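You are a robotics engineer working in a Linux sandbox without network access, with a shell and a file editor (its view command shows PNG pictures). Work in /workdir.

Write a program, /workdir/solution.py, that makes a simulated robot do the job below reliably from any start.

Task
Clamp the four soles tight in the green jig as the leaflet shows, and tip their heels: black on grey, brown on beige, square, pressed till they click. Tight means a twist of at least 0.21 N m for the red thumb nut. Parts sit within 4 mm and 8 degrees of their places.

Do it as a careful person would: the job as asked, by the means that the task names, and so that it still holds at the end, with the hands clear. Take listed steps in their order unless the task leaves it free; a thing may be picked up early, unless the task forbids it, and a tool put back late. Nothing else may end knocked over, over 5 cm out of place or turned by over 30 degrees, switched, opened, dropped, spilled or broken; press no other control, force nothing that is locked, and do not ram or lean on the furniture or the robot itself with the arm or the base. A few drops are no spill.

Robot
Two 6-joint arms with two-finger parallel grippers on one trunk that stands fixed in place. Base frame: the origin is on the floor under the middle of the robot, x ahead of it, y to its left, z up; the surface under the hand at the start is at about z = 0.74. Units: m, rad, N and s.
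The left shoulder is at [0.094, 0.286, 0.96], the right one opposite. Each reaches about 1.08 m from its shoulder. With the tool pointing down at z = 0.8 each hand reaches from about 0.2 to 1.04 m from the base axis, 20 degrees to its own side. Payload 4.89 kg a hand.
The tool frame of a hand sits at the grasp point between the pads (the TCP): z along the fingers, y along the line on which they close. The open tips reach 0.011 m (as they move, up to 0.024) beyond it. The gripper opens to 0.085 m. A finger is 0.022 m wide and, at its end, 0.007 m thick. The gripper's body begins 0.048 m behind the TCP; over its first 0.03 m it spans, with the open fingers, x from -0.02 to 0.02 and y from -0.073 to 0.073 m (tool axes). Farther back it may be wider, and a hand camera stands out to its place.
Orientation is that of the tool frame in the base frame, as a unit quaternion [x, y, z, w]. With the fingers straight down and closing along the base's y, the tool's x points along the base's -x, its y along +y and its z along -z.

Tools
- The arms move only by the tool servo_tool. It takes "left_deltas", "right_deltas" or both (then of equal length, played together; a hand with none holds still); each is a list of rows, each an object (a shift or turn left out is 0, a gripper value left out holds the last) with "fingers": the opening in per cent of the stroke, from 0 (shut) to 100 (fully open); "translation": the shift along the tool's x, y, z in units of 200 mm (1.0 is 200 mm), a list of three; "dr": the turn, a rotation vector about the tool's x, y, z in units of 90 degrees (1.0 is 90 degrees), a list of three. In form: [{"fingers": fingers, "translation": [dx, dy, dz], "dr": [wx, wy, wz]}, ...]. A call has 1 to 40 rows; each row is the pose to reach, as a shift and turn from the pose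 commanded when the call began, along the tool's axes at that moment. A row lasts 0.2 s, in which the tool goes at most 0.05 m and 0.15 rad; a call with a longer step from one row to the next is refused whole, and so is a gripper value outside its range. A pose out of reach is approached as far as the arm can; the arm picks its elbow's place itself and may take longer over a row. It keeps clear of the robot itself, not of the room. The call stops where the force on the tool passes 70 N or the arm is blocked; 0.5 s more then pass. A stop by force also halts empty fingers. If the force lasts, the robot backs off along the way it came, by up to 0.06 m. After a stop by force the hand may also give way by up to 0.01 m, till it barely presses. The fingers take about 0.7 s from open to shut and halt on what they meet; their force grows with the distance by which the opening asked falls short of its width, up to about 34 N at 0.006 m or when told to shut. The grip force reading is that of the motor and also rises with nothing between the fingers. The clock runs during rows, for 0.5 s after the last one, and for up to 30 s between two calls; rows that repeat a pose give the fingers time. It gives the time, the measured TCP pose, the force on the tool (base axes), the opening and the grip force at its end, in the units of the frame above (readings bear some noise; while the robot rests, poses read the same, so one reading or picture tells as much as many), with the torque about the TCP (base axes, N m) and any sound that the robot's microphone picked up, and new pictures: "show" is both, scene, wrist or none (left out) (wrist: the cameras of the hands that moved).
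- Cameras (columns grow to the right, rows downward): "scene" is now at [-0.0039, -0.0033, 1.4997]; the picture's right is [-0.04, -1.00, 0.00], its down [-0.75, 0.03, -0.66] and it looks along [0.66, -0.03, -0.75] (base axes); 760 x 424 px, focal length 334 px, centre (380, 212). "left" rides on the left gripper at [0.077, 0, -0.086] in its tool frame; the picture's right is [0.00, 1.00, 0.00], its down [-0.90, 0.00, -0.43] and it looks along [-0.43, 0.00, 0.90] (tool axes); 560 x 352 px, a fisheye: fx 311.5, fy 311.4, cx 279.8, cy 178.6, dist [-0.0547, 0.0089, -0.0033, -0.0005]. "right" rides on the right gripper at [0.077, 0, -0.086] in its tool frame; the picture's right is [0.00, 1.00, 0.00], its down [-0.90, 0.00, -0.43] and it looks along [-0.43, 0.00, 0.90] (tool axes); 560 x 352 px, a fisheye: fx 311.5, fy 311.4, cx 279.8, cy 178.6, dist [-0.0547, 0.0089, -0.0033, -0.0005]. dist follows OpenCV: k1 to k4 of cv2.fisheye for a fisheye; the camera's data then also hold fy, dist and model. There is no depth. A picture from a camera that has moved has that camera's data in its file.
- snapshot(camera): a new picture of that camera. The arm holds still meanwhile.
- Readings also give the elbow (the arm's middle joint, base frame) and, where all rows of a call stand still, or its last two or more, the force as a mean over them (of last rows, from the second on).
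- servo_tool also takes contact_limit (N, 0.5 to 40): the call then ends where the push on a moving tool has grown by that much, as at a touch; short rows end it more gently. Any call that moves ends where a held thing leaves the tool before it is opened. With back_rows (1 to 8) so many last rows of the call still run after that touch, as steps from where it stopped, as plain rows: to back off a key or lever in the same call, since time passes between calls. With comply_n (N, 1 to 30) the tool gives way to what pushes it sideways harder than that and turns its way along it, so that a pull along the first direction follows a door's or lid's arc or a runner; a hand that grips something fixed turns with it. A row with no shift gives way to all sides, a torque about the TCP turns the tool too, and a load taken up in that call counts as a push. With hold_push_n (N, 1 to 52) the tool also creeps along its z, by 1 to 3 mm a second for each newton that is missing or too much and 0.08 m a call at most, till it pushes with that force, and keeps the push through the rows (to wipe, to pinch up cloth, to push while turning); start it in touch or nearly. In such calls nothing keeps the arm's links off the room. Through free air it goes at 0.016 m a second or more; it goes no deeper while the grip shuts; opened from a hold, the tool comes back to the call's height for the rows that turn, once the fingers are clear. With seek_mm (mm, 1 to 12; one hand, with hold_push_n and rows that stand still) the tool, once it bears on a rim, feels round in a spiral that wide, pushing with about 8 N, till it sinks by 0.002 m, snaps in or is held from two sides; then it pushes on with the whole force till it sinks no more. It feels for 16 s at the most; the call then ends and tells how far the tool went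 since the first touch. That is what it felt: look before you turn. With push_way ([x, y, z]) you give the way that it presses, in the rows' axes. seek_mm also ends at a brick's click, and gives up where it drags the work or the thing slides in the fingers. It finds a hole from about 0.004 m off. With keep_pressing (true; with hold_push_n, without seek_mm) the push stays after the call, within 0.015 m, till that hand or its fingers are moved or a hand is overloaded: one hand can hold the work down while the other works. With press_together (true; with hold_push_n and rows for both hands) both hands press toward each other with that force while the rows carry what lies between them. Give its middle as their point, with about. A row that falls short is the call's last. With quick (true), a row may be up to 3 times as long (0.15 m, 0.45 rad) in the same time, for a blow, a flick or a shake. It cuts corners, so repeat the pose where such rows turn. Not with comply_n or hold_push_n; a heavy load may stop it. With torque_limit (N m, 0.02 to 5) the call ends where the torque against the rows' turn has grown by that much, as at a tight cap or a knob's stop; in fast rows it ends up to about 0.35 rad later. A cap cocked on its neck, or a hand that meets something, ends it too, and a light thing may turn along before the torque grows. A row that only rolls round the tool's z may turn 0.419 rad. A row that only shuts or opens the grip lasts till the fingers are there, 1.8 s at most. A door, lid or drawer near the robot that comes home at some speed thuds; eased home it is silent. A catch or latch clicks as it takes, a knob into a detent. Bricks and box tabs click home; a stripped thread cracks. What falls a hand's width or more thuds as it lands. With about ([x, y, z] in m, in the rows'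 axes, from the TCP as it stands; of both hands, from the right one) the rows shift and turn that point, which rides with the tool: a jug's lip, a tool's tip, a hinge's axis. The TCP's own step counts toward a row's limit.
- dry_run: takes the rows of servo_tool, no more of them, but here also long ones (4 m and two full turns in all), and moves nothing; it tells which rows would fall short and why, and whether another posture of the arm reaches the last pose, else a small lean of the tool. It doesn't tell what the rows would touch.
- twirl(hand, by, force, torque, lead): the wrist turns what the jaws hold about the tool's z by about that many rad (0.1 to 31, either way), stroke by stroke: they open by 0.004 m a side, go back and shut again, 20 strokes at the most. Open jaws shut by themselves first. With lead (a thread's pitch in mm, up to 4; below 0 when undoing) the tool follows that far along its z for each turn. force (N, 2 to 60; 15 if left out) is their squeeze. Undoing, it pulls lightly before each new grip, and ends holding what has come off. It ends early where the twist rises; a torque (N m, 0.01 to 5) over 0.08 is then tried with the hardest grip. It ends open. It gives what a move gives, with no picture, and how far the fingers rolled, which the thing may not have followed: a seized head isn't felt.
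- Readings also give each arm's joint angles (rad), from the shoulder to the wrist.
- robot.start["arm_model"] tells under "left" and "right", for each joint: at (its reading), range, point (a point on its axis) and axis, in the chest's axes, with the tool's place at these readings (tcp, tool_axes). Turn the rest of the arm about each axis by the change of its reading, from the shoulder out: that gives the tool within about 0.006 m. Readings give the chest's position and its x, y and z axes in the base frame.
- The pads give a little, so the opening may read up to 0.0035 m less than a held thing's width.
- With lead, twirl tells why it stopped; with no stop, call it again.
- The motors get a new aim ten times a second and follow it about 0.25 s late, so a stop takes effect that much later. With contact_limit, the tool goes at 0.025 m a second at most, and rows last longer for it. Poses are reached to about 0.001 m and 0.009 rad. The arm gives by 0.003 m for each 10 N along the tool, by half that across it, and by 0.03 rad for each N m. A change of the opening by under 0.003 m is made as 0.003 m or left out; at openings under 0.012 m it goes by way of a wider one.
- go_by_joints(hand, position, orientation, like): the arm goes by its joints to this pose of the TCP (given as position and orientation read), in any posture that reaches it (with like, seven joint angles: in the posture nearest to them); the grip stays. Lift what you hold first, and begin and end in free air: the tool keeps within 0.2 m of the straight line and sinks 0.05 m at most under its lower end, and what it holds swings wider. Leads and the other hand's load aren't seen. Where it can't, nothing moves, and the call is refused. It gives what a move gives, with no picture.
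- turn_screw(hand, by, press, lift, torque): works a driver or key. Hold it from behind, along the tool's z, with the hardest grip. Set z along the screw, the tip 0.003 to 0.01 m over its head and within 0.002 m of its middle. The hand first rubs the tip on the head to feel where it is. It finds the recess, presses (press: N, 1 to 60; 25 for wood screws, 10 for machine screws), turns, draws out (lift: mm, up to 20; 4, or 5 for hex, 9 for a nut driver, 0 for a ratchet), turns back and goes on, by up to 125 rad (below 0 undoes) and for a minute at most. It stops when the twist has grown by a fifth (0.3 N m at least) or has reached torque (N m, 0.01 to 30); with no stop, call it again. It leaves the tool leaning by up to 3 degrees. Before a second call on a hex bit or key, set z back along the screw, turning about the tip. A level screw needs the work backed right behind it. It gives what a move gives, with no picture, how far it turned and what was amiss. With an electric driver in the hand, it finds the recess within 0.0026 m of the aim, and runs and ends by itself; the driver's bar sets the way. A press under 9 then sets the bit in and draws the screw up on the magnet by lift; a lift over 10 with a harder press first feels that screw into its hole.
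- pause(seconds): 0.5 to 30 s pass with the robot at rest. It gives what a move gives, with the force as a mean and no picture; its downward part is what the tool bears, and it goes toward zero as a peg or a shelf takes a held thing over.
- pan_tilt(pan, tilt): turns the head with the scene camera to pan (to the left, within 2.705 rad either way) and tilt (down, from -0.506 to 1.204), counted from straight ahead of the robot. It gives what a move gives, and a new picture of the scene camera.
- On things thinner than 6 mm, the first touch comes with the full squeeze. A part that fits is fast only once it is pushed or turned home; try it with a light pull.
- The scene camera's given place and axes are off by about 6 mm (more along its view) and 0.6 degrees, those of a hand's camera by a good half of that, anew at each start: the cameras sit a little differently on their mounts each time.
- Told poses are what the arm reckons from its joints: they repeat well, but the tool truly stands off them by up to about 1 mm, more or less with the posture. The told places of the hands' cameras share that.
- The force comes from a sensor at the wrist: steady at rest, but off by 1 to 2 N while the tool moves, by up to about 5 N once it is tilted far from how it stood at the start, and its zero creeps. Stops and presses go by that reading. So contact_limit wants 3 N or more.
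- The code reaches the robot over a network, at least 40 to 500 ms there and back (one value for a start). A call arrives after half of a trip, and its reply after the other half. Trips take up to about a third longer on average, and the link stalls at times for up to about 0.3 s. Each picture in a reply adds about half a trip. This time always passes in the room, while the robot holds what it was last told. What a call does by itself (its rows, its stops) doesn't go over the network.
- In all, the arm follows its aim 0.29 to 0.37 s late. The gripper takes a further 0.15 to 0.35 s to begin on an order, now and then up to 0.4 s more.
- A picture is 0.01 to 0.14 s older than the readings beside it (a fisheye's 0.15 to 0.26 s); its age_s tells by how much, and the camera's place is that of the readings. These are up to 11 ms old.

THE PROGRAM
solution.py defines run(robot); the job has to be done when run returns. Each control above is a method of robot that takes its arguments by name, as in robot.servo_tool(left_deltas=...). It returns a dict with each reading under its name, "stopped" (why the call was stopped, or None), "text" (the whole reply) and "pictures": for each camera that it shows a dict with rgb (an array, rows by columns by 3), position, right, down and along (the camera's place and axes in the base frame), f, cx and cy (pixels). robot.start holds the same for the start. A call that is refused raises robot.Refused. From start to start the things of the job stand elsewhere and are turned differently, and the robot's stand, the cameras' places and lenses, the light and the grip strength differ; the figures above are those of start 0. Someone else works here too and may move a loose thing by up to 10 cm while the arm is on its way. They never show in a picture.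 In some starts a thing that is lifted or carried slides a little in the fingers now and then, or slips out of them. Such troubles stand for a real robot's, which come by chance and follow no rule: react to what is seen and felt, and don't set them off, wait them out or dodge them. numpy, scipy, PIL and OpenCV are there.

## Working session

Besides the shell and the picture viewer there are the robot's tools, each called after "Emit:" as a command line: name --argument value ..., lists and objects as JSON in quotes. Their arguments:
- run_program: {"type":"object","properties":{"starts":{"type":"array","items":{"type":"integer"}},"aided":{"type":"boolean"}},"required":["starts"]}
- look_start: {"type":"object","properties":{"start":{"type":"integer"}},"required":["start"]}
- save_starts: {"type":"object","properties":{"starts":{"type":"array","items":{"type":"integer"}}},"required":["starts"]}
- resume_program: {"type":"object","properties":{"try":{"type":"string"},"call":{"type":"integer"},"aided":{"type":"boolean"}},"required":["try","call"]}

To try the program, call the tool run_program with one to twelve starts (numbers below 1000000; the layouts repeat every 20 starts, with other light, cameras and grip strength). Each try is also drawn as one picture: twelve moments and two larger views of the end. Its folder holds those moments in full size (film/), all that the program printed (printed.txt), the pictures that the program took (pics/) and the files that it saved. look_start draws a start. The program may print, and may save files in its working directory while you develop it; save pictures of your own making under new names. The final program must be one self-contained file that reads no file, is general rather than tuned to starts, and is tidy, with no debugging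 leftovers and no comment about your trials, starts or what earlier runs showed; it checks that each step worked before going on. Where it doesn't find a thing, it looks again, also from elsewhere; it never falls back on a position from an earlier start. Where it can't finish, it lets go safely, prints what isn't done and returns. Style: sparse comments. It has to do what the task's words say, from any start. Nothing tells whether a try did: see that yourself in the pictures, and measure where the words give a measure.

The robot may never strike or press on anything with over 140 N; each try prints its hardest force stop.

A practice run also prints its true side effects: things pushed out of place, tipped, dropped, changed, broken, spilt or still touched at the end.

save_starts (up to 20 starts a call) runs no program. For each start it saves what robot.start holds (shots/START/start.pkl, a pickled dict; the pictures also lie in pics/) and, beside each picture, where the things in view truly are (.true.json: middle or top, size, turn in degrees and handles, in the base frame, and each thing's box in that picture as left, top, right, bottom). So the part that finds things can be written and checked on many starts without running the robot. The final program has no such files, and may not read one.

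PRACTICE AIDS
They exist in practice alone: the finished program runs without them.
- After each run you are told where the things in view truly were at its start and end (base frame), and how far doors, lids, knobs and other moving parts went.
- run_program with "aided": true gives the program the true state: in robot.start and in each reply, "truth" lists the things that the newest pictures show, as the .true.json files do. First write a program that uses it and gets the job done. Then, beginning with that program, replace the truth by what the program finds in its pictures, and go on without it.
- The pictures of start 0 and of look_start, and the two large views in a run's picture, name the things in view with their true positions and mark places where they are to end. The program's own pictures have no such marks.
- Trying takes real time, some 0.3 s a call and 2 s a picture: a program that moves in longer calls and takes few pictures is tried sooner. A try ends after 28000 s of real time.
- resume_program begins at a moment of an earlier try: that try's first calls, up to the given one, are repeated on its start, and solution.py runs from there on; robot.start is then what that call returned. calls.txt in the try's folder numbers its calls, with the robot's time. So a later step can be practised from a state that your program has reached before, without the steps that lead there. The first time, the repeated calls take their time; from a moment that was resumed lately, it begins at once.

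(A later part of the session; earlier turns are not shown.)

```bash
cd /workdir && ls && wc -l src/*.py && cat dev/build.sh && cat dev/exp_off.py && cat dev/sum.sh
```

```text
__pycache__
bak
corr0.pkl
dev
pics
runs
shots
solution.py
src
start0
summ.py
t1.py
v
  133 src/a_base.py
  288 src/a_models.py
  106 src/b_view.py
  137 src/c_fit.py
  102 src/c_search.py
  169 src/d_arm.py
   92 src/e_terrain.py
  265 src/f_bench.py
  176 src/g_hands.py
  291 src/h_job.py
 1759 total
#!/bin/bash
cd /workdir; cat src/*.py > solution.py; for f in "$@"; do cat dev/$f >> solution.py; done; python3 -m py_compile solution.py

_OFF = dict(done=[], rng=None)
_set_down = Job.set_down
def _askew(self, arm, goal, opening, seating):
    part = arm.load
    if _OFF['rng'] is None: _OFF['rng'] = np.random.default_rng(int(self.robot.start['pictures']['left']['f'] * 1000))
    if seating and isinstance(part, Sole) and part not in _OFF['done']:
        _OFF['done'].append(part); g = _OFF['rng']
        d = np.array([g.uniform(-.009, .009), g.uniform(-.005, .005), 0]); yaw = g.uniform(-.06, .06)
        goal = rigid(turned(yaw * UP) @ goal[:3, :3], goal[:3, 3] + d)
        _log('INJECT', part.name, np.round(d[:2] * 1000, 1), '%.1f deg' % np.degrees(yaw))
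    return _set_down(self, arm, goal, opening, seating)
Job.set_down = _askew
_steps = Job.steps
def _soles_only(self):
    for step in _steps(self):
        if 'clamp bar in its place' in step[0]: return
        yield step
Job.steps = _soles_only
#!/bin/bash
for d in /workdir/runs/$1_start*; do echo "== $(basename $d)"; grep -h "!!\|INJECT\|DRAG\|ROUGH\|passed its limit\|END" $d/log.txt | sed -e 's/Trying to //; s/  */ /g; s/\[ /[/g; s/ \]/]/g' | grep -v "slipped out" | cut -c1-${2:-130}; done
```

```bash
cd /workdir && cat src/h_job.py
```

```text
# ---------------------------------------------------------------- the job

TIGHT = 0.3
PITCH = 1.25
PRESSES = (20, 30, 40, 50)
JAMMED = 15


class Job(Bench):
    def __init__(self, robot):
        super().__init__(robot)
        self.tries = collections.Counter()

    def steps(self):
        """What is left to do, in the leaflet's order: its name, how it is done and whether all else waits for it."""
        for part in [self.leaflet] + self.parts:
            if part.pose is None:
                yield f"find the {part.name}", (self.survey,), False
        for part in self.soles + [self.bar] + self.nuts:
            if not part.fast and not (part.seen and part.sits()):
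                for other in self.in_the_way(part):
                    yield f"move the {other.name} aside", (self.put_aside, other), False
                yield f"put the {part.name} in its place", (self.put, part), True
        for twists in (1, 2):
            for nut in self.nuts:
                if nut.twists < twists:
                    yield "tighten a red nut", (self.tighten, nut), True
        for tip, sole in zip(self.tips, self.soles):
            if not tip.fast:
                if not (tip.seen and tip.sits()):
                    yield f"set a {tip.name} on the {sole.name}", (self.put, tip), False
                else:
                    yield f"press the {tip.name} into the {sole.name}", (self.press, tip), False

    def work(self):
        while True:
            for name, (act, *parts), vital in self.steps():
                known = all(part.pose is not None for part in parts)
                if known and self.tries[(act, *parts)] < (5 if act in (self.survey, self.put_aside) else 12):
                    break
                if vital:
                    return
            else:
                return
            self.tries[(act, *parts)] += 1
            done = self.attempt(name, act, *parts)
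            if not done and parts and self.tries[(act, *parts)] % 4 == 3:
                self.attempt("look the table over", self.survey)

    def attempt(self, name, act, *parts):
        try:
            act(*parts)
        except Trouble as trouble:
            print(f"Trying to {name}: {trouble}.")
            self.let_go()
            return False
        return True

    def in_the_way(self, part):
        """Loose parts that lie on this one or in its seat, and small ones that stand where long ones are to pass."""
        long = [other for other in self.soles + [self.bar] if other.pose is not None and not other.sits()]
        room = [apply(other.pose, solid) for other in long for solid in other.room]
        room += [apply(self.jig, PLATE * 1.05) for _ in long[:1]]
        for other in self.parts:
            if other is part or other.pose is None or other.fast or part.pose is None or part.sits() and other.sits():
                continue
            if isinstance(other, Small):
                blocks = not part.sits() and overlap(other.standing(), room)
            else:
                above = apply(other.pose, other.point)[2] > apply(part.pose, part.point)[2] + 0.008
                seated = [apply(self.jig @ part.seat, solid) for solid in part.solids]
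                blocks = (above and overlap(other.standing(), part.standing())
                          or not other.sits() and overlap(other.standing(), seated))
            if blocks:
                yield other

    def nearest_arm(self, place):
        able = [arm for arm in self.arms if arm.posture(tool_pose(place + 0.1 * UP)) is not None]
        return min(able or self.arms, key=lambda arm: 0.1 * arm.parked - arm.outward * place[1])

    def put(self, part):
        if part.sits():
            self.inspect(self.nearest_arm(part.place), part)
        else:
            self.bring(part, True)

    def put_aside(self, part):
        self.bring(part, False)

    def find_hole(self, arm, tip):
        """Takes the tip's seat from the ring in its heel."""
        sole = self.soles[self.tips.index(tip)]
        if arm is not None and apart(tip.place, apply(sole.pose, RING)) > 0.02:
            with contextlib.suppress(Trouble):
                self.inspect(arm, sole)
        tip.seat = inverse(sole.frame) @ sole.pose @ placed(RING + 0.0025 * UP)

    def bring(self, part, seating):
        """Takes the part to its seat, or aside where that isn't asked or no hand can do it in one go."""
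        if seating and isinstance(part, Tip):
            self.find_hole(None, part)
        move, looked = Planner(self, part).best(seating), []
        while (arm := move.arm if move else self.nearest_arm(part.place)) not in looked:
            if move and move.seating and isinstance(part, Tip):
                self.find_hole(arm, part)
            self.inspect(arm, part, move and move.grasp.tool)
            looked.append(arm)
            if seating and (part.sits() or any(self.tries[self.put_aside, other] == 0 for other in self.in_the_way(part))):
                return
            move = Planner(self, part).best(seating, arm)
        if not part.seen:
            raise Trouble(f"the {part.name} is out of sight")
        if move is None:
            return self.drag(part)
        planned = hold_of(move.grasp.tool, part, move.grasp.axis)
        self.take(arm, part, move)
        self.set_down(arm, move.release @ planned @ inverse(arm.hold), move.parting, move.seating)
        if move.seating:
            self.inspect(arm, part)

    def approach(self, arm, tool, opening, rise):
        """Brings the empty hand exactly over this pose, clear of what stands there."""
        level = self.terrain().level(arm.coordinates(tool), hand_points(opening), 0.008)
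        hover = shifted(tool, max(rise, level - tool[2, 3]) * UP)
        self.go(arm, hover, opening)
        if not opening:
            arm.grip(0)
        arm.settle(hover)

    def touch(self, arm, tool):
        """Sets the shut fingers on what lies under this pose."""
        self.approach(arm, tool, 0, 0.012)
        arm.lower(tool[2, 3] - 0.008, 3, 0.002)

    def drag(self, part):
        arm, tool, shift = Planner(self, part).drag()
        self.touch(arm, tool)
        part.pose, part.seen = shifted(part.pose, shift), False
        arm.shift(-0.0025 * UP, rest=0)
        arm.shift(shift, step=0.004, contact_limit=20)
        arm.withdraw()

    def take(self, arm, part, move):
        tool, axis, _, square = move.grasp
        part.failed_grasps.append(tool)
        self.approach(arm, tool, move.opening, 0.024)
        short = arm.lower(tool[2, 3], 5, 0.003)
        part.seen = False
        if short > 0.003:
            raise Trouble(f"the fingers met something above the {part.name}")
        arm.settle(shifted(tool, (short + 0.001) * UP) if arm.stopped else tool, 0.0008)
        arm.grip(0)
        arm.least, most = part.widths if square else (0.001, move.opening)
        if not arm.least < arm.opening < most:
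            arm.grip(move.opening)
            raise Trouble(f"the {part.name} wasn't caught")
        part.failed_grasps.clear()
        arm.load, arm.hold, arm.origin = part, hold_of(arm.pose, part, axis), (arm.pose, move.opening)

    def check_load(self, arm):
        part = arm.load
        part.pose, part.frame = arm.pose @ arm.hold, arm.jig
        part.last = part.place
        if arm.opening < arm.least or "left the tool" in arm.stopped:
            arm.grip(0)
        if arm.opening < arm.least:
            arm.load = None
            for other in self.parts:
                other.seen &= other.fast or other.pose is None or apart(other.place, part.place) > 0.3
            self.seek(arm, part)
            raise Trouble(f"the {part.name} slipped out")

    def carry(self, arm, goal):
        """Brings the load to just above the goal, along a low way."""
        part, terrain = arm.load, self.terrain(arm.load)
        points = np.vstack([hand_points(part.width), apply(arm.hold, part.body())])
        hover = shifted(goal, max(0.012, terrain.level(arm.coordinates(goal), points, 0.008) - goal[2, 3]) * UP)
        for _ in range(4):
            rows = route(arm, hover, terrain, points, self.jig)
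            arrived = arm.follow(rows[:1], step=0.015, rest=0) and arm.follow(rows[1:], step=0.02, rest=0)
            self.check_load(arm)
            if arrived:
                arm.settle(hover)
                self.check_load(arm)
                return
        raise Trouble(f"the {part.name} was held up on its way")

    def set_down(self, arm, goal, opening, seating):
        part = arm.load
        self.carry(arm, goal)
        short = arm.lower(goal[2, 3] - 0.005, part.touch, part.pace) - 0.005
        if seating and isinstance(part, (Sole, Tip)) and short > part.shy:
            short = arm.lower(goal[2, 3] - 0.005, 2 * part.touch, part.pace) - 0.005
        for width in part.spirals if seating else ():
            self.check_load(arm)
            if short < part.shy or np.linalg.norm(arm.force) > JAMMED:
                break
            arm.push(10, 5, seek_mm=width)
            short = arm.lower(goal[2, 3] - 0.005, part.touch, part.pace) - 0.005
        self.check_load(arm)
        if seating and short > 0.0035 and isinstance(part, Small):
            raise Trouble(f"the {part.name} doesn't go in")
        arm.load = None
        arm.grip(opening)
        arm.withdraw()

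    def let_go(self):
        """Leaves no load in a hand: it goes back to where it came from."""
        for arm in self.arms:
            for _ in range(2):
                try:
                    if arm.load is not None:
                        self.set_down(arm, *arm.origin, False)
                except Trouble as trouble:
                    print(f"Putting a part back: {trouble}.")
            if arm.load is not None:
                arm.lower(TABLE + 0.025, 4, 0.004)
                arm.grip(arm.origin[1])
                arm.load = None

    def tighten(self, nut):
        stud = (self.jig @ nut.seat)[:3, 3]
        arm = self.nearest_arm(stud)
        for part in self.soles + [self.bar, nut]:
            part.fast = True
        height = nut.off_seat()[2, 3]
        grasp = tool_pose(apply(arm.jig @ nut.seat, (height + finger_reach(nut.width) - 0.006) * UP))
        self.approach(arm, grasp, nut.openings[0], 0.024)
        if arm.lower(grasp[2, 3], 5, 0.003) > 0.003:
            raise Trouble("the fingers met something above the nut")
        arm.settle(grasp)
        for _ in range(6):
            arm.twirl(12, TIGHT)
            tight = "torque asked for" in arm.stopped
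            grasp = tool_pose([*grasp[:2, 3], max(arm.pose[2, 3], grasp[2, 3] - height - 0.002)], tool_angles(arm.pose)[0])
            if tight:
                break
            arm.settle(grasp)
        arm.grip(nut.openings[0])
        arm.withdraw()
        self.inspect(arm, nut)
        if not tight or nut.off_seat()[2, 3] > 0.003:
            raise Trouble("the nut isn't down yet")
        nut.twists += 1

    def press(self, tip):
        arm = self.nearest_arm(tip.place)
        top = apply(arm.jig @ inverse(tip.frame) @ tip.pose, 0.0025 * UP)
        tip.seen = False
        self.touch(arm, tool_pose(top + finger_reach(0) * UP))
        for force in PRESSES:
            if arm.pose[2, 3] - finger_reach(0) < (arm.jig @ tip.seat)[2, 3] - 0.001:
                arm.shift(0.07 * UP)
                self.mistaken.append((tip.name, tip.place))
                self.seek(arm, tip)
                raise Trouble("the heel is bare")
            arm.push(force, 10)
            clicked = "heard" in arm.reply["text"]
            if clicked:
                if not arm.stopped:
                    arm.push(force, 6)
                tip.pose = shifted(tip.pose, -tip.off_seat()[2, 3] * UP)
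                break
        arm.shift(0.07 * UP)
        self.inspect(arm, tip)
        sunk = tip.off_seat()[2, 3] < 0.002
        if not (tip.sits() and (clicked or sunk)):
            if tip.sits() and self.tries[self.press, tip] % 2 == 0:
                self.put_aside(tip)
            raise Trouble(f"the {tip.name} didn't click")
        tip.fast = True

    def finish(self):
        self.let_go()
        for arm in sorted(self.arms, key=lambda arm: arm.parked):
            try:
                self.park(arm)
            except Trouble as trouble:
                print(f"Drawing back: {trouble}.")
        undone = dict.fromkeys(name for name, _, _ in self.steps())
        print("Not done: " + "; ".join(undone) + "." if undone else "The soles are clamped and the heels are tipped.")


def run(robot):
    job = Job(robot)
    try:
        job.work()
    finally:
        job.finish()
```

```bash
cd /workdir && cat src/g_hands.py
```

```text
# ---------------------------------------------------------------- choosing a grasp

Grasp = collections.namedtuple("Grasp", "tool axis openings square")
Move = collections.namedtuple("Move", "arm grasp opening release parting seating")
CRAMPED = {9: 0.0, 6: 0.03, 4: 0.1, 3: 0.2, 2: 0.4, 1: 0.7, 0: 1.2}
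DETOUR = 4.0


def leaned(place, yaw, pitch, roll):
    """A tool pose that is pitched about its closing line, whatever its roll."""
    return tool_pose(place, yaw, 0, roll) @ placed([0, 0, 0], 0, -pitch)


def pinch(part, axis, pitch, roll, depth):
    """The tool's pose with the pads round the part's point and their lowest corner that far below it."""
    sine, cosine = abs(math.sin(pitch)), math.cos(pitch)
    aside = (0.011 - depth / (sine + cosine)) * min(1, abs(pitch) / 0.45)
    beyond = (depth - (0.011 - aside) * sine) / cosine
    roll += np.clip(math.asin(axis[2]), -0.35, 0.35)
    pose = leaned(apply(part.pose, part.point), math.atan2(-axis[0], axis[1]), pitch, roll)
    return pose @ placed([-math.copysign(aside, pitch), 0, beyond - finger_reach(part.width)])


def hold_of(tool, part, axis):
    """The part's pose in the tool's frame once the pads have squared and centred it."""
    hold = inverse(tool) @ part.pose
    turn = turned(np.cross(axis @ tool[:3, :3], [0, 1, 0]))
    return rigid(turn @ hold[:3, :3], apply(hold, part.point) * [1, 0, 1]) @ placed(-part.point)


def awkwardness(arm, tool):
    yaw, pitch, roll = np.abs(tool_angles(tool))
    return 0.1 * yaw + 1.5 * (pitch + roll) - 0.3 * arm.outward * tool[1, 3]


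class Planner:
    """Finds the roomiest way for one of the arms to take a part to its seat, or else to a free spot."""

    def __init__(self, bench, part):
        self.bench, self.part, self.terrain, self.known = bench, part, bench.terrain(part), {}
        self.spots = self.free_spots()

    def free_spots(self):
        """Places on the bare table before the jig, within the reach of both arms, with yaws for the tool."""
        bench, small = self.bench, isinstance(self.part, Small)
        ground = np.vstack([skin(solid, 0.01) for solid in self.part.room]) * (1 if small else 1.15)
        spots = []
        for x, y in itertools.product((-0.25, -0.3, -0.35, -0.4), np.arange(-0.25, 0.26, 0.05)):
            spot = np.array([bench.jig[0, 3] + x, y, TABLE])
            points = apply(placed(spot, math.pi / 2), ground)
            bare = self.terrain.heights(points, 9).max() < TABLE + 0.001
            inside = bench.on_table(points.min(0), 0.02) and bench.on_table(points.max(0), 0.02)
            if bare and inside and apart(spot, self.part.place) > 0.03 * self.part.upright():
                spots.append((abs(y) + abs(x + 0.3) + 0.3 * apart(spot, self.part.place), spot))
        shared = (spot for _, spot in sorted(spots, key=lambda pair: pair[0])
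                  if all(arm.posture(tool_pose(spot + 0.05 * UP)) is not None for arm in bench.arms))
        yaws = np.radians([0, 60, -60, 120, -120] if small else [90, -90])
        return list(itertools.product(itertools.islice(shared, 2), yaws))

    def fit_hand(self, arm, tool, openings):
        """The cost of having the hand there, and the opening that suits the place."""
        key = arm.side, openings, (tool[:3] + 0.1234).round(3).tobytes()
            best = math.inf, None
            for rank, opening in enumerate(openings):
                room = self.terrain.clearance(apply(tool, np.vstack([hand_points(opening), hand_points(self.part.width)])))
                cost = 0.25 * rank + CRAMPED.get(room, 1.5 - 2 * room)
                if room > -self.part.graze and cost < best[0]:
                    best = cost, opening
            rise = max(0.08, 0.02 - self.terrain.headroom(apply(tool, hand_points(FULL_OPENING)), 9))
            able = best[1] and all(arm.posture(shifted(tool, step * UP)) is not None for step in (rise, 0))
            self.known[key] = (best[0] + 3 * (rise - 0.08), best[1]) if able else (math.inf, None)

    def releases(self, arm, grasp, seating):
        """Tool poses for letting go, each with a cost and whether the part is then in its seat."""
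        part, hold = self.part, hold_of(grasp.tool, self.part, grasp.axis)
        for turn in part.turns if seating and grasp.square else ():
            yield 0.0, arm.jig @ part.seat @ placed(part.proud * UP, turn) @ inverse(hold), True
        if grasp.square:
            leans = [(pitch, 0.0, cost) for pitch, cost in part.ways_down(hold)]
        else:
            leans = [(tool_angles(grasp.tool)[1], roll, cost) for roll, cost in part.rightings(hold)]
        for pitch, roll, cost in leans:
            tool = leaned([0, 0, 0], 0, pitch, roll)
            lowest = apply(tool @ hold, np.vstack(part.solids))[:, 2].min()
            fall = max(0.0, lowest + 0.0012 - apply(tool, hand_points(part.width))[:, 2].min())
            for spot, yaw in self.spots if fall < 0.015 else ():
                tool = leaned([0, 0, 0], yaw, pitch, roll)
                yield DETOUR + cost + 100 * fall, shifted(tool, spot - np.r_[(tool @ hold)[:2, 3], lowest - fall]), False

    def square_grasps(self):
        part = self.part
        for axis, pitch, roll in itertools.product(part.grip_axes(), part.leans(), part.rolls):
            for (rank, depth), along in itertools.product(enumerate(part.depths), part.alongs):
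                tool = shifted(pinch(part, axis, pitch, roll, depth), along * part.pose[:3, 0])
                yield 0.3 * rank + 100 * abs(along), Grasp(tool, axis, part.openings, True)

    def rough_grasps(self):
        """Any hold on a part that lies too cramped or too askew for a square one, best below its widest line."""
        part = self.part
        points, asides = np.vstack(part.standing()) - part.place, (0, 0.005, -0.005, 0.009, -0.009)
        for axis in apply(placed([0, 0, 0], heading(part.pose)), circle(np.zeros(3), 1, 16)):
            across = points @ axis
            opening = round(2 * np.abs(across).max() + 0.005, 3)
            if opening > FULL_OPENING:
                continue
            widest = min(points[side > side.max() - 0.002, 2].max() for side in (across, -across))
            for pitch, aside, rise in itertools.product((0, 0.3, -0.3), asides, (0.002, 0.006, 0.01, 0.014)):
                end = points[:, 2].min() + rise
                tool = pinch(part, axis, pitch, 0, -end) @ placed([aside, 0, 0])
                yield 60 * (abs(aside) + rise) + 2 * (end > widest - 0.002), Grasp(tool, axis, (opening,), False)

    def best(self, seating, favourite=None):
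        return self.choose(self.square_grasps(), seating, favourite) or self.choose(self.rough_grasps(), False, favourite)

    def choose(self, grasps, seating, favourite):
        part, options, best, least = self.part, [], None, math.inf
        for cost, grasp in grasps:
            cost += 0.4 * sum(np.abs((grasp.tool - failed) * [1, 1, 1, 25]).max() < 0.1 for failed in part.failed_grasps)
            options += [(cost + awkwardness(arm, grasp.tool) - 0.5 * (arm is favourite), arm, grasp) for arm in self.bench.arms]
        for cost, arm, grasp in sorted(options, key=lambda option: option[0]):
            if cost + DETOUR * (not seating) - 0.15 > least:
                break
            cramped, opening = self.fit_hand(arm, grasp.tool, grasp.openings)
            if opening is None:
                continue
            releases = []
            for more, release, seats in self.releases(arm, grasp, seating):
                if -release[2, 2] > 0.35:
                    swing = np.linalg.norm(turn_of(inverse(grasp.tool) @ release))
                    releases.append((cost + cramped + more + awkwardness(arm, release) + 0.1 * swing, release, seats))
            for total, release, seats in sorted(releases, key=lambda option: option[0]):
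                if total >= least:
                    break
                cramped, parting = self.fit_hand(arm, release, part.partings or grasp.openings)
                if total + cramped < least:
                    best, least = Move(arm, grasp, opening, release, parting, seats), total + cramped
        return best

    def slides(self, body):
        """Shifts that take the part freely to where a plain grasp has room, each with a cost."""
        part, terrain = self.part, self.terrain
        hands = [apply(pinch(part, axis, 0, 0, part.depths[0]), hand_points(part.openings[0])) for axis in part.grip_axes()]

        def sunk(shift):
            return (terrain.heights(body + shift) > body[:, 2] + 0.003).sum()

        for way in circle(np.zeros(3), 1, 24):
            for length in np.arange(0.006, 0.12, 0.006):
                if sunk(length * way) > sunk(0) or not self.bench.on_table(part.place + length * way, 0.02):
                    break
                room = max(terrain.clearance(hand + length * way) for hand in hands)
                yield CRAMPED.get(room, 1.5 - room / 10) + 5 * length, (length + 0.002) * way
                if room == 9:
                    break

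    def drag(self):
        """An arm, the pose in which its shut fingers rest on the part's top, and the shift that draws it into the open."""
        body = apply(self.part.pose, self.part.body())
        near = body[np.linalg.norm((body - apply(self.part.pose, self.part.point))[:, :2], axis=1) < 0.02]
        crest = near[near[:, 2] > near[:, 2].max() - 0.0015].mean(0)
        options = []
        for yaw, pitch, aside in itertools.product(np.radians(np.arange(-180, 180, 15)), (0, 0.3, -0.3), (0, 0.007, -0.007)):
            tool = tool_pose(crest, yaw, pitch) @ placed([aside, 0, -finger_reach(0)])
            options += [(awkwardness(arm, tool) + 50 * abs(aside), arm, tool) for arm in self.bench.arms]
        options = [(arm, tool) for _, arm, tool in sorted(options, key=lambda option: option[0])
                   if self.terrain.clearance(apply(tool, hand_points(0))) >= 0 and arm.posture(tool) is not None]
        for _, shift in sorted(self.slides(body), key=lambda option: option[0]):
            for arm, tool in options:
                hands = apply(tool, hand_points(0)) + np.linspace(0.25, 1, 4)[:, None, None] * shift
                if self.terrain.headroom(hands) > 0.001 and arm.posture(shifted(tool, shift)) is not None:
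                    return arm, tool, shift
        raise Trouble(f"the {self.part.name} can't be got at")
```

```bash
cd /workdir && cat src/a_models.py
```

```text
# ---------------------------------------------------------------- the kit
# The jig's frame lies on its plate between the studs, x toward the heels.

PLATE = box((-0.172, 0.103), (-0.19, 0.19), (-0.012, 0))
JIG_TOP = TABLE + 0.012
SLOTS = (0.1425, 0.0475, -0.0475, -0.1425)
STUDS = (0.095, -0.095)
JIG_SOLIDS = ([PLATE, box((-0.171, -0.142), (-0.185, 0.185), (0, 0.011))]
              + [cylinder(x, slot + y, 0.004, (0, 0.011))
                 for slot in SLOTS for x, y in ((0.058, 0.03), (0.058, -0.03), (0.092, 0))]
              + [cylinder(0, y, radius, (0, top)) for y in STUDS for radius, top in ((0.009, 0.012), (0.004, 0.042))])
JIG_MARKS = ([(cylinder(0.0618, slot, 0.023, [0], 32), "tan") for slot in SLOTS]
             + [(cylinder(-0.109, slot, 0.017, [0], 32), colour) for slot, colour in zip(SLOTS, ("white", "yellow") * 2)])
RING = np.array([0.1056, 0, 0.0457])
LABEL = np.array([-0.0702, 0, 0.016])
SOLE_WIDTHS = ((-0.121, 0.021), (-0.09, 0.033), (-0.07, 0.039), (-0.045, 0.043), (-0.02, 0.041), (0.0, 0.033),
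               (0.025, 0.023), (0.05, 0.022), (0.09, 0.025), (0.11, 0.021), (0.125, 0.009))


class Thing:
    """A loose thing.

    solids: what to keep clear of. marks: outlines and colours that a top view shows, sought at these yaws and levels.
    parts: what is fitted to the pictures, the pose giving by about the leeway; a true fit has at least this support.
    frame: the jig's pose as the arm that last saw the thing reckons it. seen: measured closely and left alone since.
    last: the last place where it surely was.
    """
    cell, yaws, levels = 0.004, [0.0], [TABLE]
    leeway, support = (0.002, 0.002, 0.002, 0.0, 0.0, 0.1), 0.6

    def __init__(self, name):
        self.name, self.pose, self.frame, self.last = name, None, None, None
        self.seen = self.fast = False

    @property
    def place(self):
        return self.pose[:3, 3]

    def standing(self):
        return [] if self.pose is None else [apply(self.pose, solid) for solid in self.solids]

    def belongs(self, in_jig):
        return True

    def parts_at(self, pose):
        return self.parts

    def guesses(self, pose):
        return [(pose, self.leeway)]

    def upsets(self, pose):
        """Guesses for the case that it lies tipped over where this pose fits it badly."""
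        return []


class Part(Thing):
    """A thing that goes to a seat in the jig, in any of its turns, and rests up to `proud` above it till made fast.

    The pads close on the point, their ends one of the depths below it; held, it reads between the widths.
    Where it stops shy of its seat, the hand feels round in the spirals (mm).
    """
    point, alongs, rolls, distance, partings = np.zeros(3), [0.0], [0.0], 0.14, None
    turns, proud, play, slant, askew = [0.0], 0.0, 0.003, 0.025, 0.09
    touch, pace, graze, shy, spirals = 5, 0.002, 4, 0.0035, (3, 5)

    def __init__(self, name, seat=None):
        super().__init__(name)
        self.seat, self.failed_grasps = seat, []

    def off_seat(self, pose=None):
        return inverse(self.frame @ self.seat) @ (self.pose if pose is None else pose)

    def over_seat(self, pose):
        return self.frame is not None and self.seat is not None and math.hypot(*self.off_seat(pose)[:2, 3]) < 0.006

    def sits(self):
        """Whether it is believed to be in its seat."""
        if self.pose is None or not self.over_seat(self.pose):
            return False
        off = self.off_seat()
        square = min(abs(wrapped(heading(off) - turn)) for turn in self.turns) < self.askew
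        home = math.hypot(*off[:2, 3]) < self.play and -0.004 < off[2, 3] < self.proud + 0.004
        return square and home and tilt(off) < self.slant

    def upright(self):
        return tilt(self.pose) < 0.3

    def body(self):
        return np.vstack([skin(solid, 0.006) for solid in self.solids])

    def grip_axes(self):
        return [self.pose[:3, 1], -self.pose[:3, 1]]

    def rightings(self, hold):
        """Rolls of the tool for laying it down from a rough hold, each with a cost."""
        return [(0.0, 0.0)]

    def leans(self):
        return 0.0, 0.15, -0.15, 0.3, -0.3, 0.45

    def ways_down(self, hold):
        """Pitches of the tool for setting it down, each with a cost."""
        return [(-lean_of(hold), 0.0)]


def lean_of(hold):
    """How far a held thing is tipped about the closing line while the fingers point down."""
    return math.atan2(hold[0, 2], -hold[2, 2])


class Sole(Part):
    """Its frame lies under its middle, x toward the heel."""
    yaws, levels = np.radians(np.arange(0, 360, 4)), [TABLE + 0.004, JIG_TOP + 0.01]
    leeway, support = (0.002, 0.002, 0.002, 0.003, 0.015, 0.03), 0.7
    solids = [np.vstack([box([x], (-width, width), (0, top)) for x, width in SOLE_WIDTHS[first:last]])
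              for first, last, top in ((0, 6, 0.017), (5, 7, 0.016), (6, 8, 0.012), (7, 11, 0.01))]
    solids += [cylinder(x, 0, radius, (0, top))
               for x, radius, top in ((0.1, 0.023, 0.013), (0.103, 0.017, 0.02), (0.105, 0.012, 0.027))]
    solids += [box((0.097, 0.114), (-0.0085, 0.0085), (0, RING[2]))]
    room = [box(span, (-half, half), [0]) for span, half in (((-0.14, 0.02), 0.052), ((0.005, 0.053), 0.06), ((0, 0.143), 0.035))]
    depths, alongs, spirals = (0.0045, 0.002), (0.0, -0.01, 0.012), ()
    openings, partings, width, widths = (0.078, 0.068, 0.06), (0.06,), 0.036, (0.028, 0.056)

    def __init__(self, hand, colour, slot):
        super().__init__(f"{hand} {colour} sole", placed([-0.0387, slot, 0]))
        self.point = np.array([0.029, 0.0016 if hand == "left" else -0.0016, 0.008])
        label = circle(LABEL, 0.017, 32), "white" if hand == "left" else "yellow"
        self.parts = [label, (circle(RING, 0.00535), "steel")]
        rim = [(x, side * width, 0.016) for side in (1, -1) for x, width in SOLE_WIDTHS[:9][::side]]
        self.marks = [(np.array(rim), colour), label]

    def guesses(self, pose):
        level = placed(pose[:3, 3], heading(pose))
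        others = [level @ placed(LABEL, yaw, pitch) @ placed(-LABEL)
                  for pitch in (0, -0.06, 0.06) for yaw in np.radians([0, 3, -3, 6, -6, 9, -9])]
        return [(guess, self.leeway) for guess in [unrolled(pose)] + others]

    def upsets(self, pose):
        line = (RING - LABEL) / np.linalg.norm(RING - LABEL)
        return [pose @ rigid(turned(roll * line), LABEL) @ placed(-LABEL) for roll in (0.33, -0.33)]


class Bar(Part):
    yaws, levels = np.radians(np.arange(0, 180, 2)), [TABLE + 0.01, JIG_TOP + 0.025]
    leeway, support = (0.002, 0.002, 0.002, 0.003, 0.03, 0.05), 0.62
    solids = [box((-0.175, 0.175), (-0.012, 0.012), (-0.007, 0.007))]
    room = [box((-0.18, 0.18), (-0.016, 0.016), [0]), box((-0.02, 0.02), (-0.034, 0.034), [0])]
    marks = [(solids[0][1::2], "steel")]
    parts = marks + [(cylinder(x, 0, 0.0045, [0.0062]), "hole") for x in STUDS]
    depths, rolls, turns = (0.005, 0.002, -0.001), (0.0, 0.12, -0.12), (0.0, math.pi)
    openings, width, widths = (0.036, 0.031), 0.024, (0.018, 0.027)

    def __init__(self):
        super().__init__("clamp bar", placed([0, 0, 0.021], math.pi / 2))

    def over_seat(self, pose):
        return abs(pose[2, 1]) < 0.12 and super().over_seat(pose)

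    def parts_at(self, pose):
        if abs(pose[2, 2]) > 0.5:
            return self.marks if self.over_seat(pose) else self.parts
        narrow = [math.copysign(0.012, pose[2, 1])]
        return [(box(span, narrow, (-0.007, 0.007)), "steel") for span in ((-0.175, 0.175), (-0.175, -0.13), (0.13, 0.175))]

    def guesses(self, pose):
        if self.over_seat(pose):
            return [(unrolled(pose), (0.0, *self.leeway[1:]))]
        return [(unrolled(pose) @ placed([x, 0, 0]), self.leeway) for x in (0, 0.005, -0.005, 0.01, -0.01, 0.015, -0.015)]

    def upsets(self, pose):
        return [unrolled(pose) @ placed([x, y, 0.003], roll=roll)
                for x in (0, 0.007, -0.007) for y in (0, 0.005, -0.005) for roll in (0.4, -0.4, 0.85, -0.85, math.pi / 2)]

    def grip_axes(self):
        return [axis for axis in super().grip_axes() if abs(axis[2]) < 0.3]

    def rightings(self, hold):
        roll = wrapped(math.atan2(hold[1, 2], -hold[2, 2]), math.pi)
        return [(np.clip(roll, -most, most), cost) for most, cost in ((0.75, 0.0), (0.62, 1.0), (0.0, 5.0))]


class Small(Part):
    """A flat head on a stem, which may topple and lie at one of the rests; its frame lies in the middle of the head."""
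    cell, distance, play, slant, pace, graze = 0.002, 0.075, 0.004, 0.33, 0.001, 1.5
    room = [box((-0.04, 0.04), (-0.04, 0.04), [0])]

    def guesses(self, pose):
        yaw = heading(pose) if abs(pose[2, 2]) > 0.9 else 0.0
        leans = (0.0, 0.1) if self.over_seat(pose) and self.off_seat(pose)[2, 3] > 0.002 else (0.0,)
        return [(placed(pose[:3, 3], yaw + more), (0.002, 0.002, 0.002, lean, lean, 0.3)) for lean in leans for more in self.yaws]

    def body(self):
        return np.vstack(self.solids)

    def grip_axes(self):
        axes = [side * self.pose[:3, axis] for axis in (0, 1) for side in (1, -1)]
        return [axis for axis in axes if abs(axis[2]) < 0.72]

    def leans(self):
        return super().leans() + (() if self.upright() else (-0.5, -0.65, -0.8, -0.95, -1.1))

    def ways_down(self, hold):
        rests = [side * rest for rest in self.rests for side in (1, -1) if rest < tilt(self.pose) + 0.3]
        return [(wrapped(rest - lean_of(hold)), 3 * abs(rest)) for rest in [0.0] + rests]


class Nut(Small):
    levels, rests = TABLE + np.array([0.011, 0.025, 0.04, 0.055]), [math.pi / 2, math.pi]
    solids = [cylinder(0, 0, 0.0148, (-0.0056, 0.0062), 24), cylinder(0, 0, 0.008, (-0.0126, 0))]
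    parts = [(cylinder(0, 0, 0.0148, (-0.0052, 0.0062), 32), "red")]
    marks = [(cylinder(0, 0, 0.013, [0.005]), "red")]
    depths, openings, width, widths = (0.0085, 0.006, 0.004), (0.044, 0.037), 0.029, (0.026, 0.032)
    turns, proud, askew, touch = np.radians(np.arange(0, 360, 30)), 0.007, math.pi, 4

    def __init__(self, stud):
        super().__init__("red nut", placed([0, stud, 0.0408]))
        self.twists = 0

    def grip_axes(self):
        across = np.cross(UP, self.pose[:3, 2])
        if np.linalg.norm(across) < 0.3:
            return list(circle(np.zeros(3), 1, 12))
        return [side * across / np.linalg.norm(across) for side in (1, -1)]

    def stem_shows(self, view, pose):
        """How well the picture bears out the hub's end and the hole's mouth."""
        def redness(height, radius):
            ring = apply(pose, circle(height * UP, radius))
            return likeness(view.sample(view.tones, view.project(ring)[None]), "red").mean()

        facing = pose[:3, 2] @ view.toward(pose[:3, 3])
        mouth = 0.0062 if facing < 0 else -0.0126
        return redness(-0.0116, 0.007) + abs(facing) * (redness(mouth, 0.0052) - redness(mouth, 0.003))


class Tip(Small):
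    yaws, levels = np.radians([0, 30, 60]), TABLE + np.array([0.004, 0.015, 0.027, 0.04])
    support, rests = 0.52, [0.98, 1.45, math.pi / 2, math.pi]
    solids = [np.vstack([box((-x, x), (-y, y), (-0.0024, 0.0024)) for x, y in ((0.0089, 0.008), (0.008, 0.0089))]),
              cylinder(0, 0, 0.0015, (-0.0142, 0), 8)]
    depths, openings, width, widths = (0.0055, 0.004, 0.0025, 0.001), (0.028, 0.023), 0.018, (0.0155, 0.02)
    turns, proud, askew, touch, shy = np.radians([0, 90, 180, 270]), 0.0055, 0.11, 3, 0.002

    def __init__(self, colour):
        super().__init__(f"{colour} tip")
        head = np.vstack([box((-x, x), (-y, y), (-0.001, 0.0022)) for x, y in ((0.0087, 0.0077), (0.0077, 0.0087))])
        self.parts, self.marks = [(head, colour)], [(cylinder(0, 0, 0.007, [0.002]), colour + "ish")]

    def stem_shows(self, view, pose):
        """How clearly the picture shows the peg as a streak; behind the head it needn't."""
        ray = view.toward(pose[:3, 3])
        across = np.cross(pose[:3, 2], ray)
        peg = apply(pose, np.linspace(-0.004, -0.012, 9)[:, None] * UP)
        lines = peg[:, None] + np.linspace(-0.0045, 0.0045, 19)[:, None] * across / np.linalg.norm(across)
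        profile = view.sample(view.tones, view.project(lines)).mean(0)
        left, right = profile[6:13] - profile[:7], profile[6:13] - profile[12:]
        streak = np.linalg.norm(np.minimum(np.abs(left), np.abs(right)) * (left * right > 0), axis=1).max()
        return max(streak, 0.1) if pose[:3, 2] @ ray < -0.7 else streak


class Holder(Thing):
    yaws = np.radians(np.arange(0, 180, 5))
    support = 0.5
    solids = [box((-0.08, 0.08), (-0.02, 0.02), (0, 0.012))]
    solids += [cylinder(x, 0, 0.0054, (0, 0.026)) for x in (-0.054, -0.018, 0.018, 0.054)]
    marks = [(solids[0], "beige")]
    parts = marks + [(socket[16:], "steel") for socket in solids[1:]]


class Leaflet(Thing):
    """It stands behind the jig, so far to the side; its frame lies in the middle of its front foot."""
    yaws = np.radians(np.arange(-30, 31, 2))
    leeway, support = (0.003, 0.0, 0.0, 0.0, 0.0, 0.03), 0.3
    solids = [box((0.193 * part, 0.2), (-0.21, 0.21), (0, 0.265 * (part + 0.0125))) for part in np.arange(0, 1, 0.0125)]
    marks = [(box((0, 0.04), (-0.21, 0.21), [0.002]), "steel")]
    parts = [(np.vstack([box([0], (-0.21, 0.21), [0]), box([0.03], (-0.21, 0.21), [0.041])]), "steel")]

    def __init__(self, name, aside):
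        super().__init__(name)
        self.aside = aside

    def belongs(self, in_jig):
        return in_jig[0, 3] > 0.148 and self.aside[0] <= abs(in_jig[1, 3]) < self.aside[1]

    def guesses(self, pose):
        return [(pose @ placed([x, 0, 0]), self.leeway) for x in (0, 0.007, -0.007)]
```

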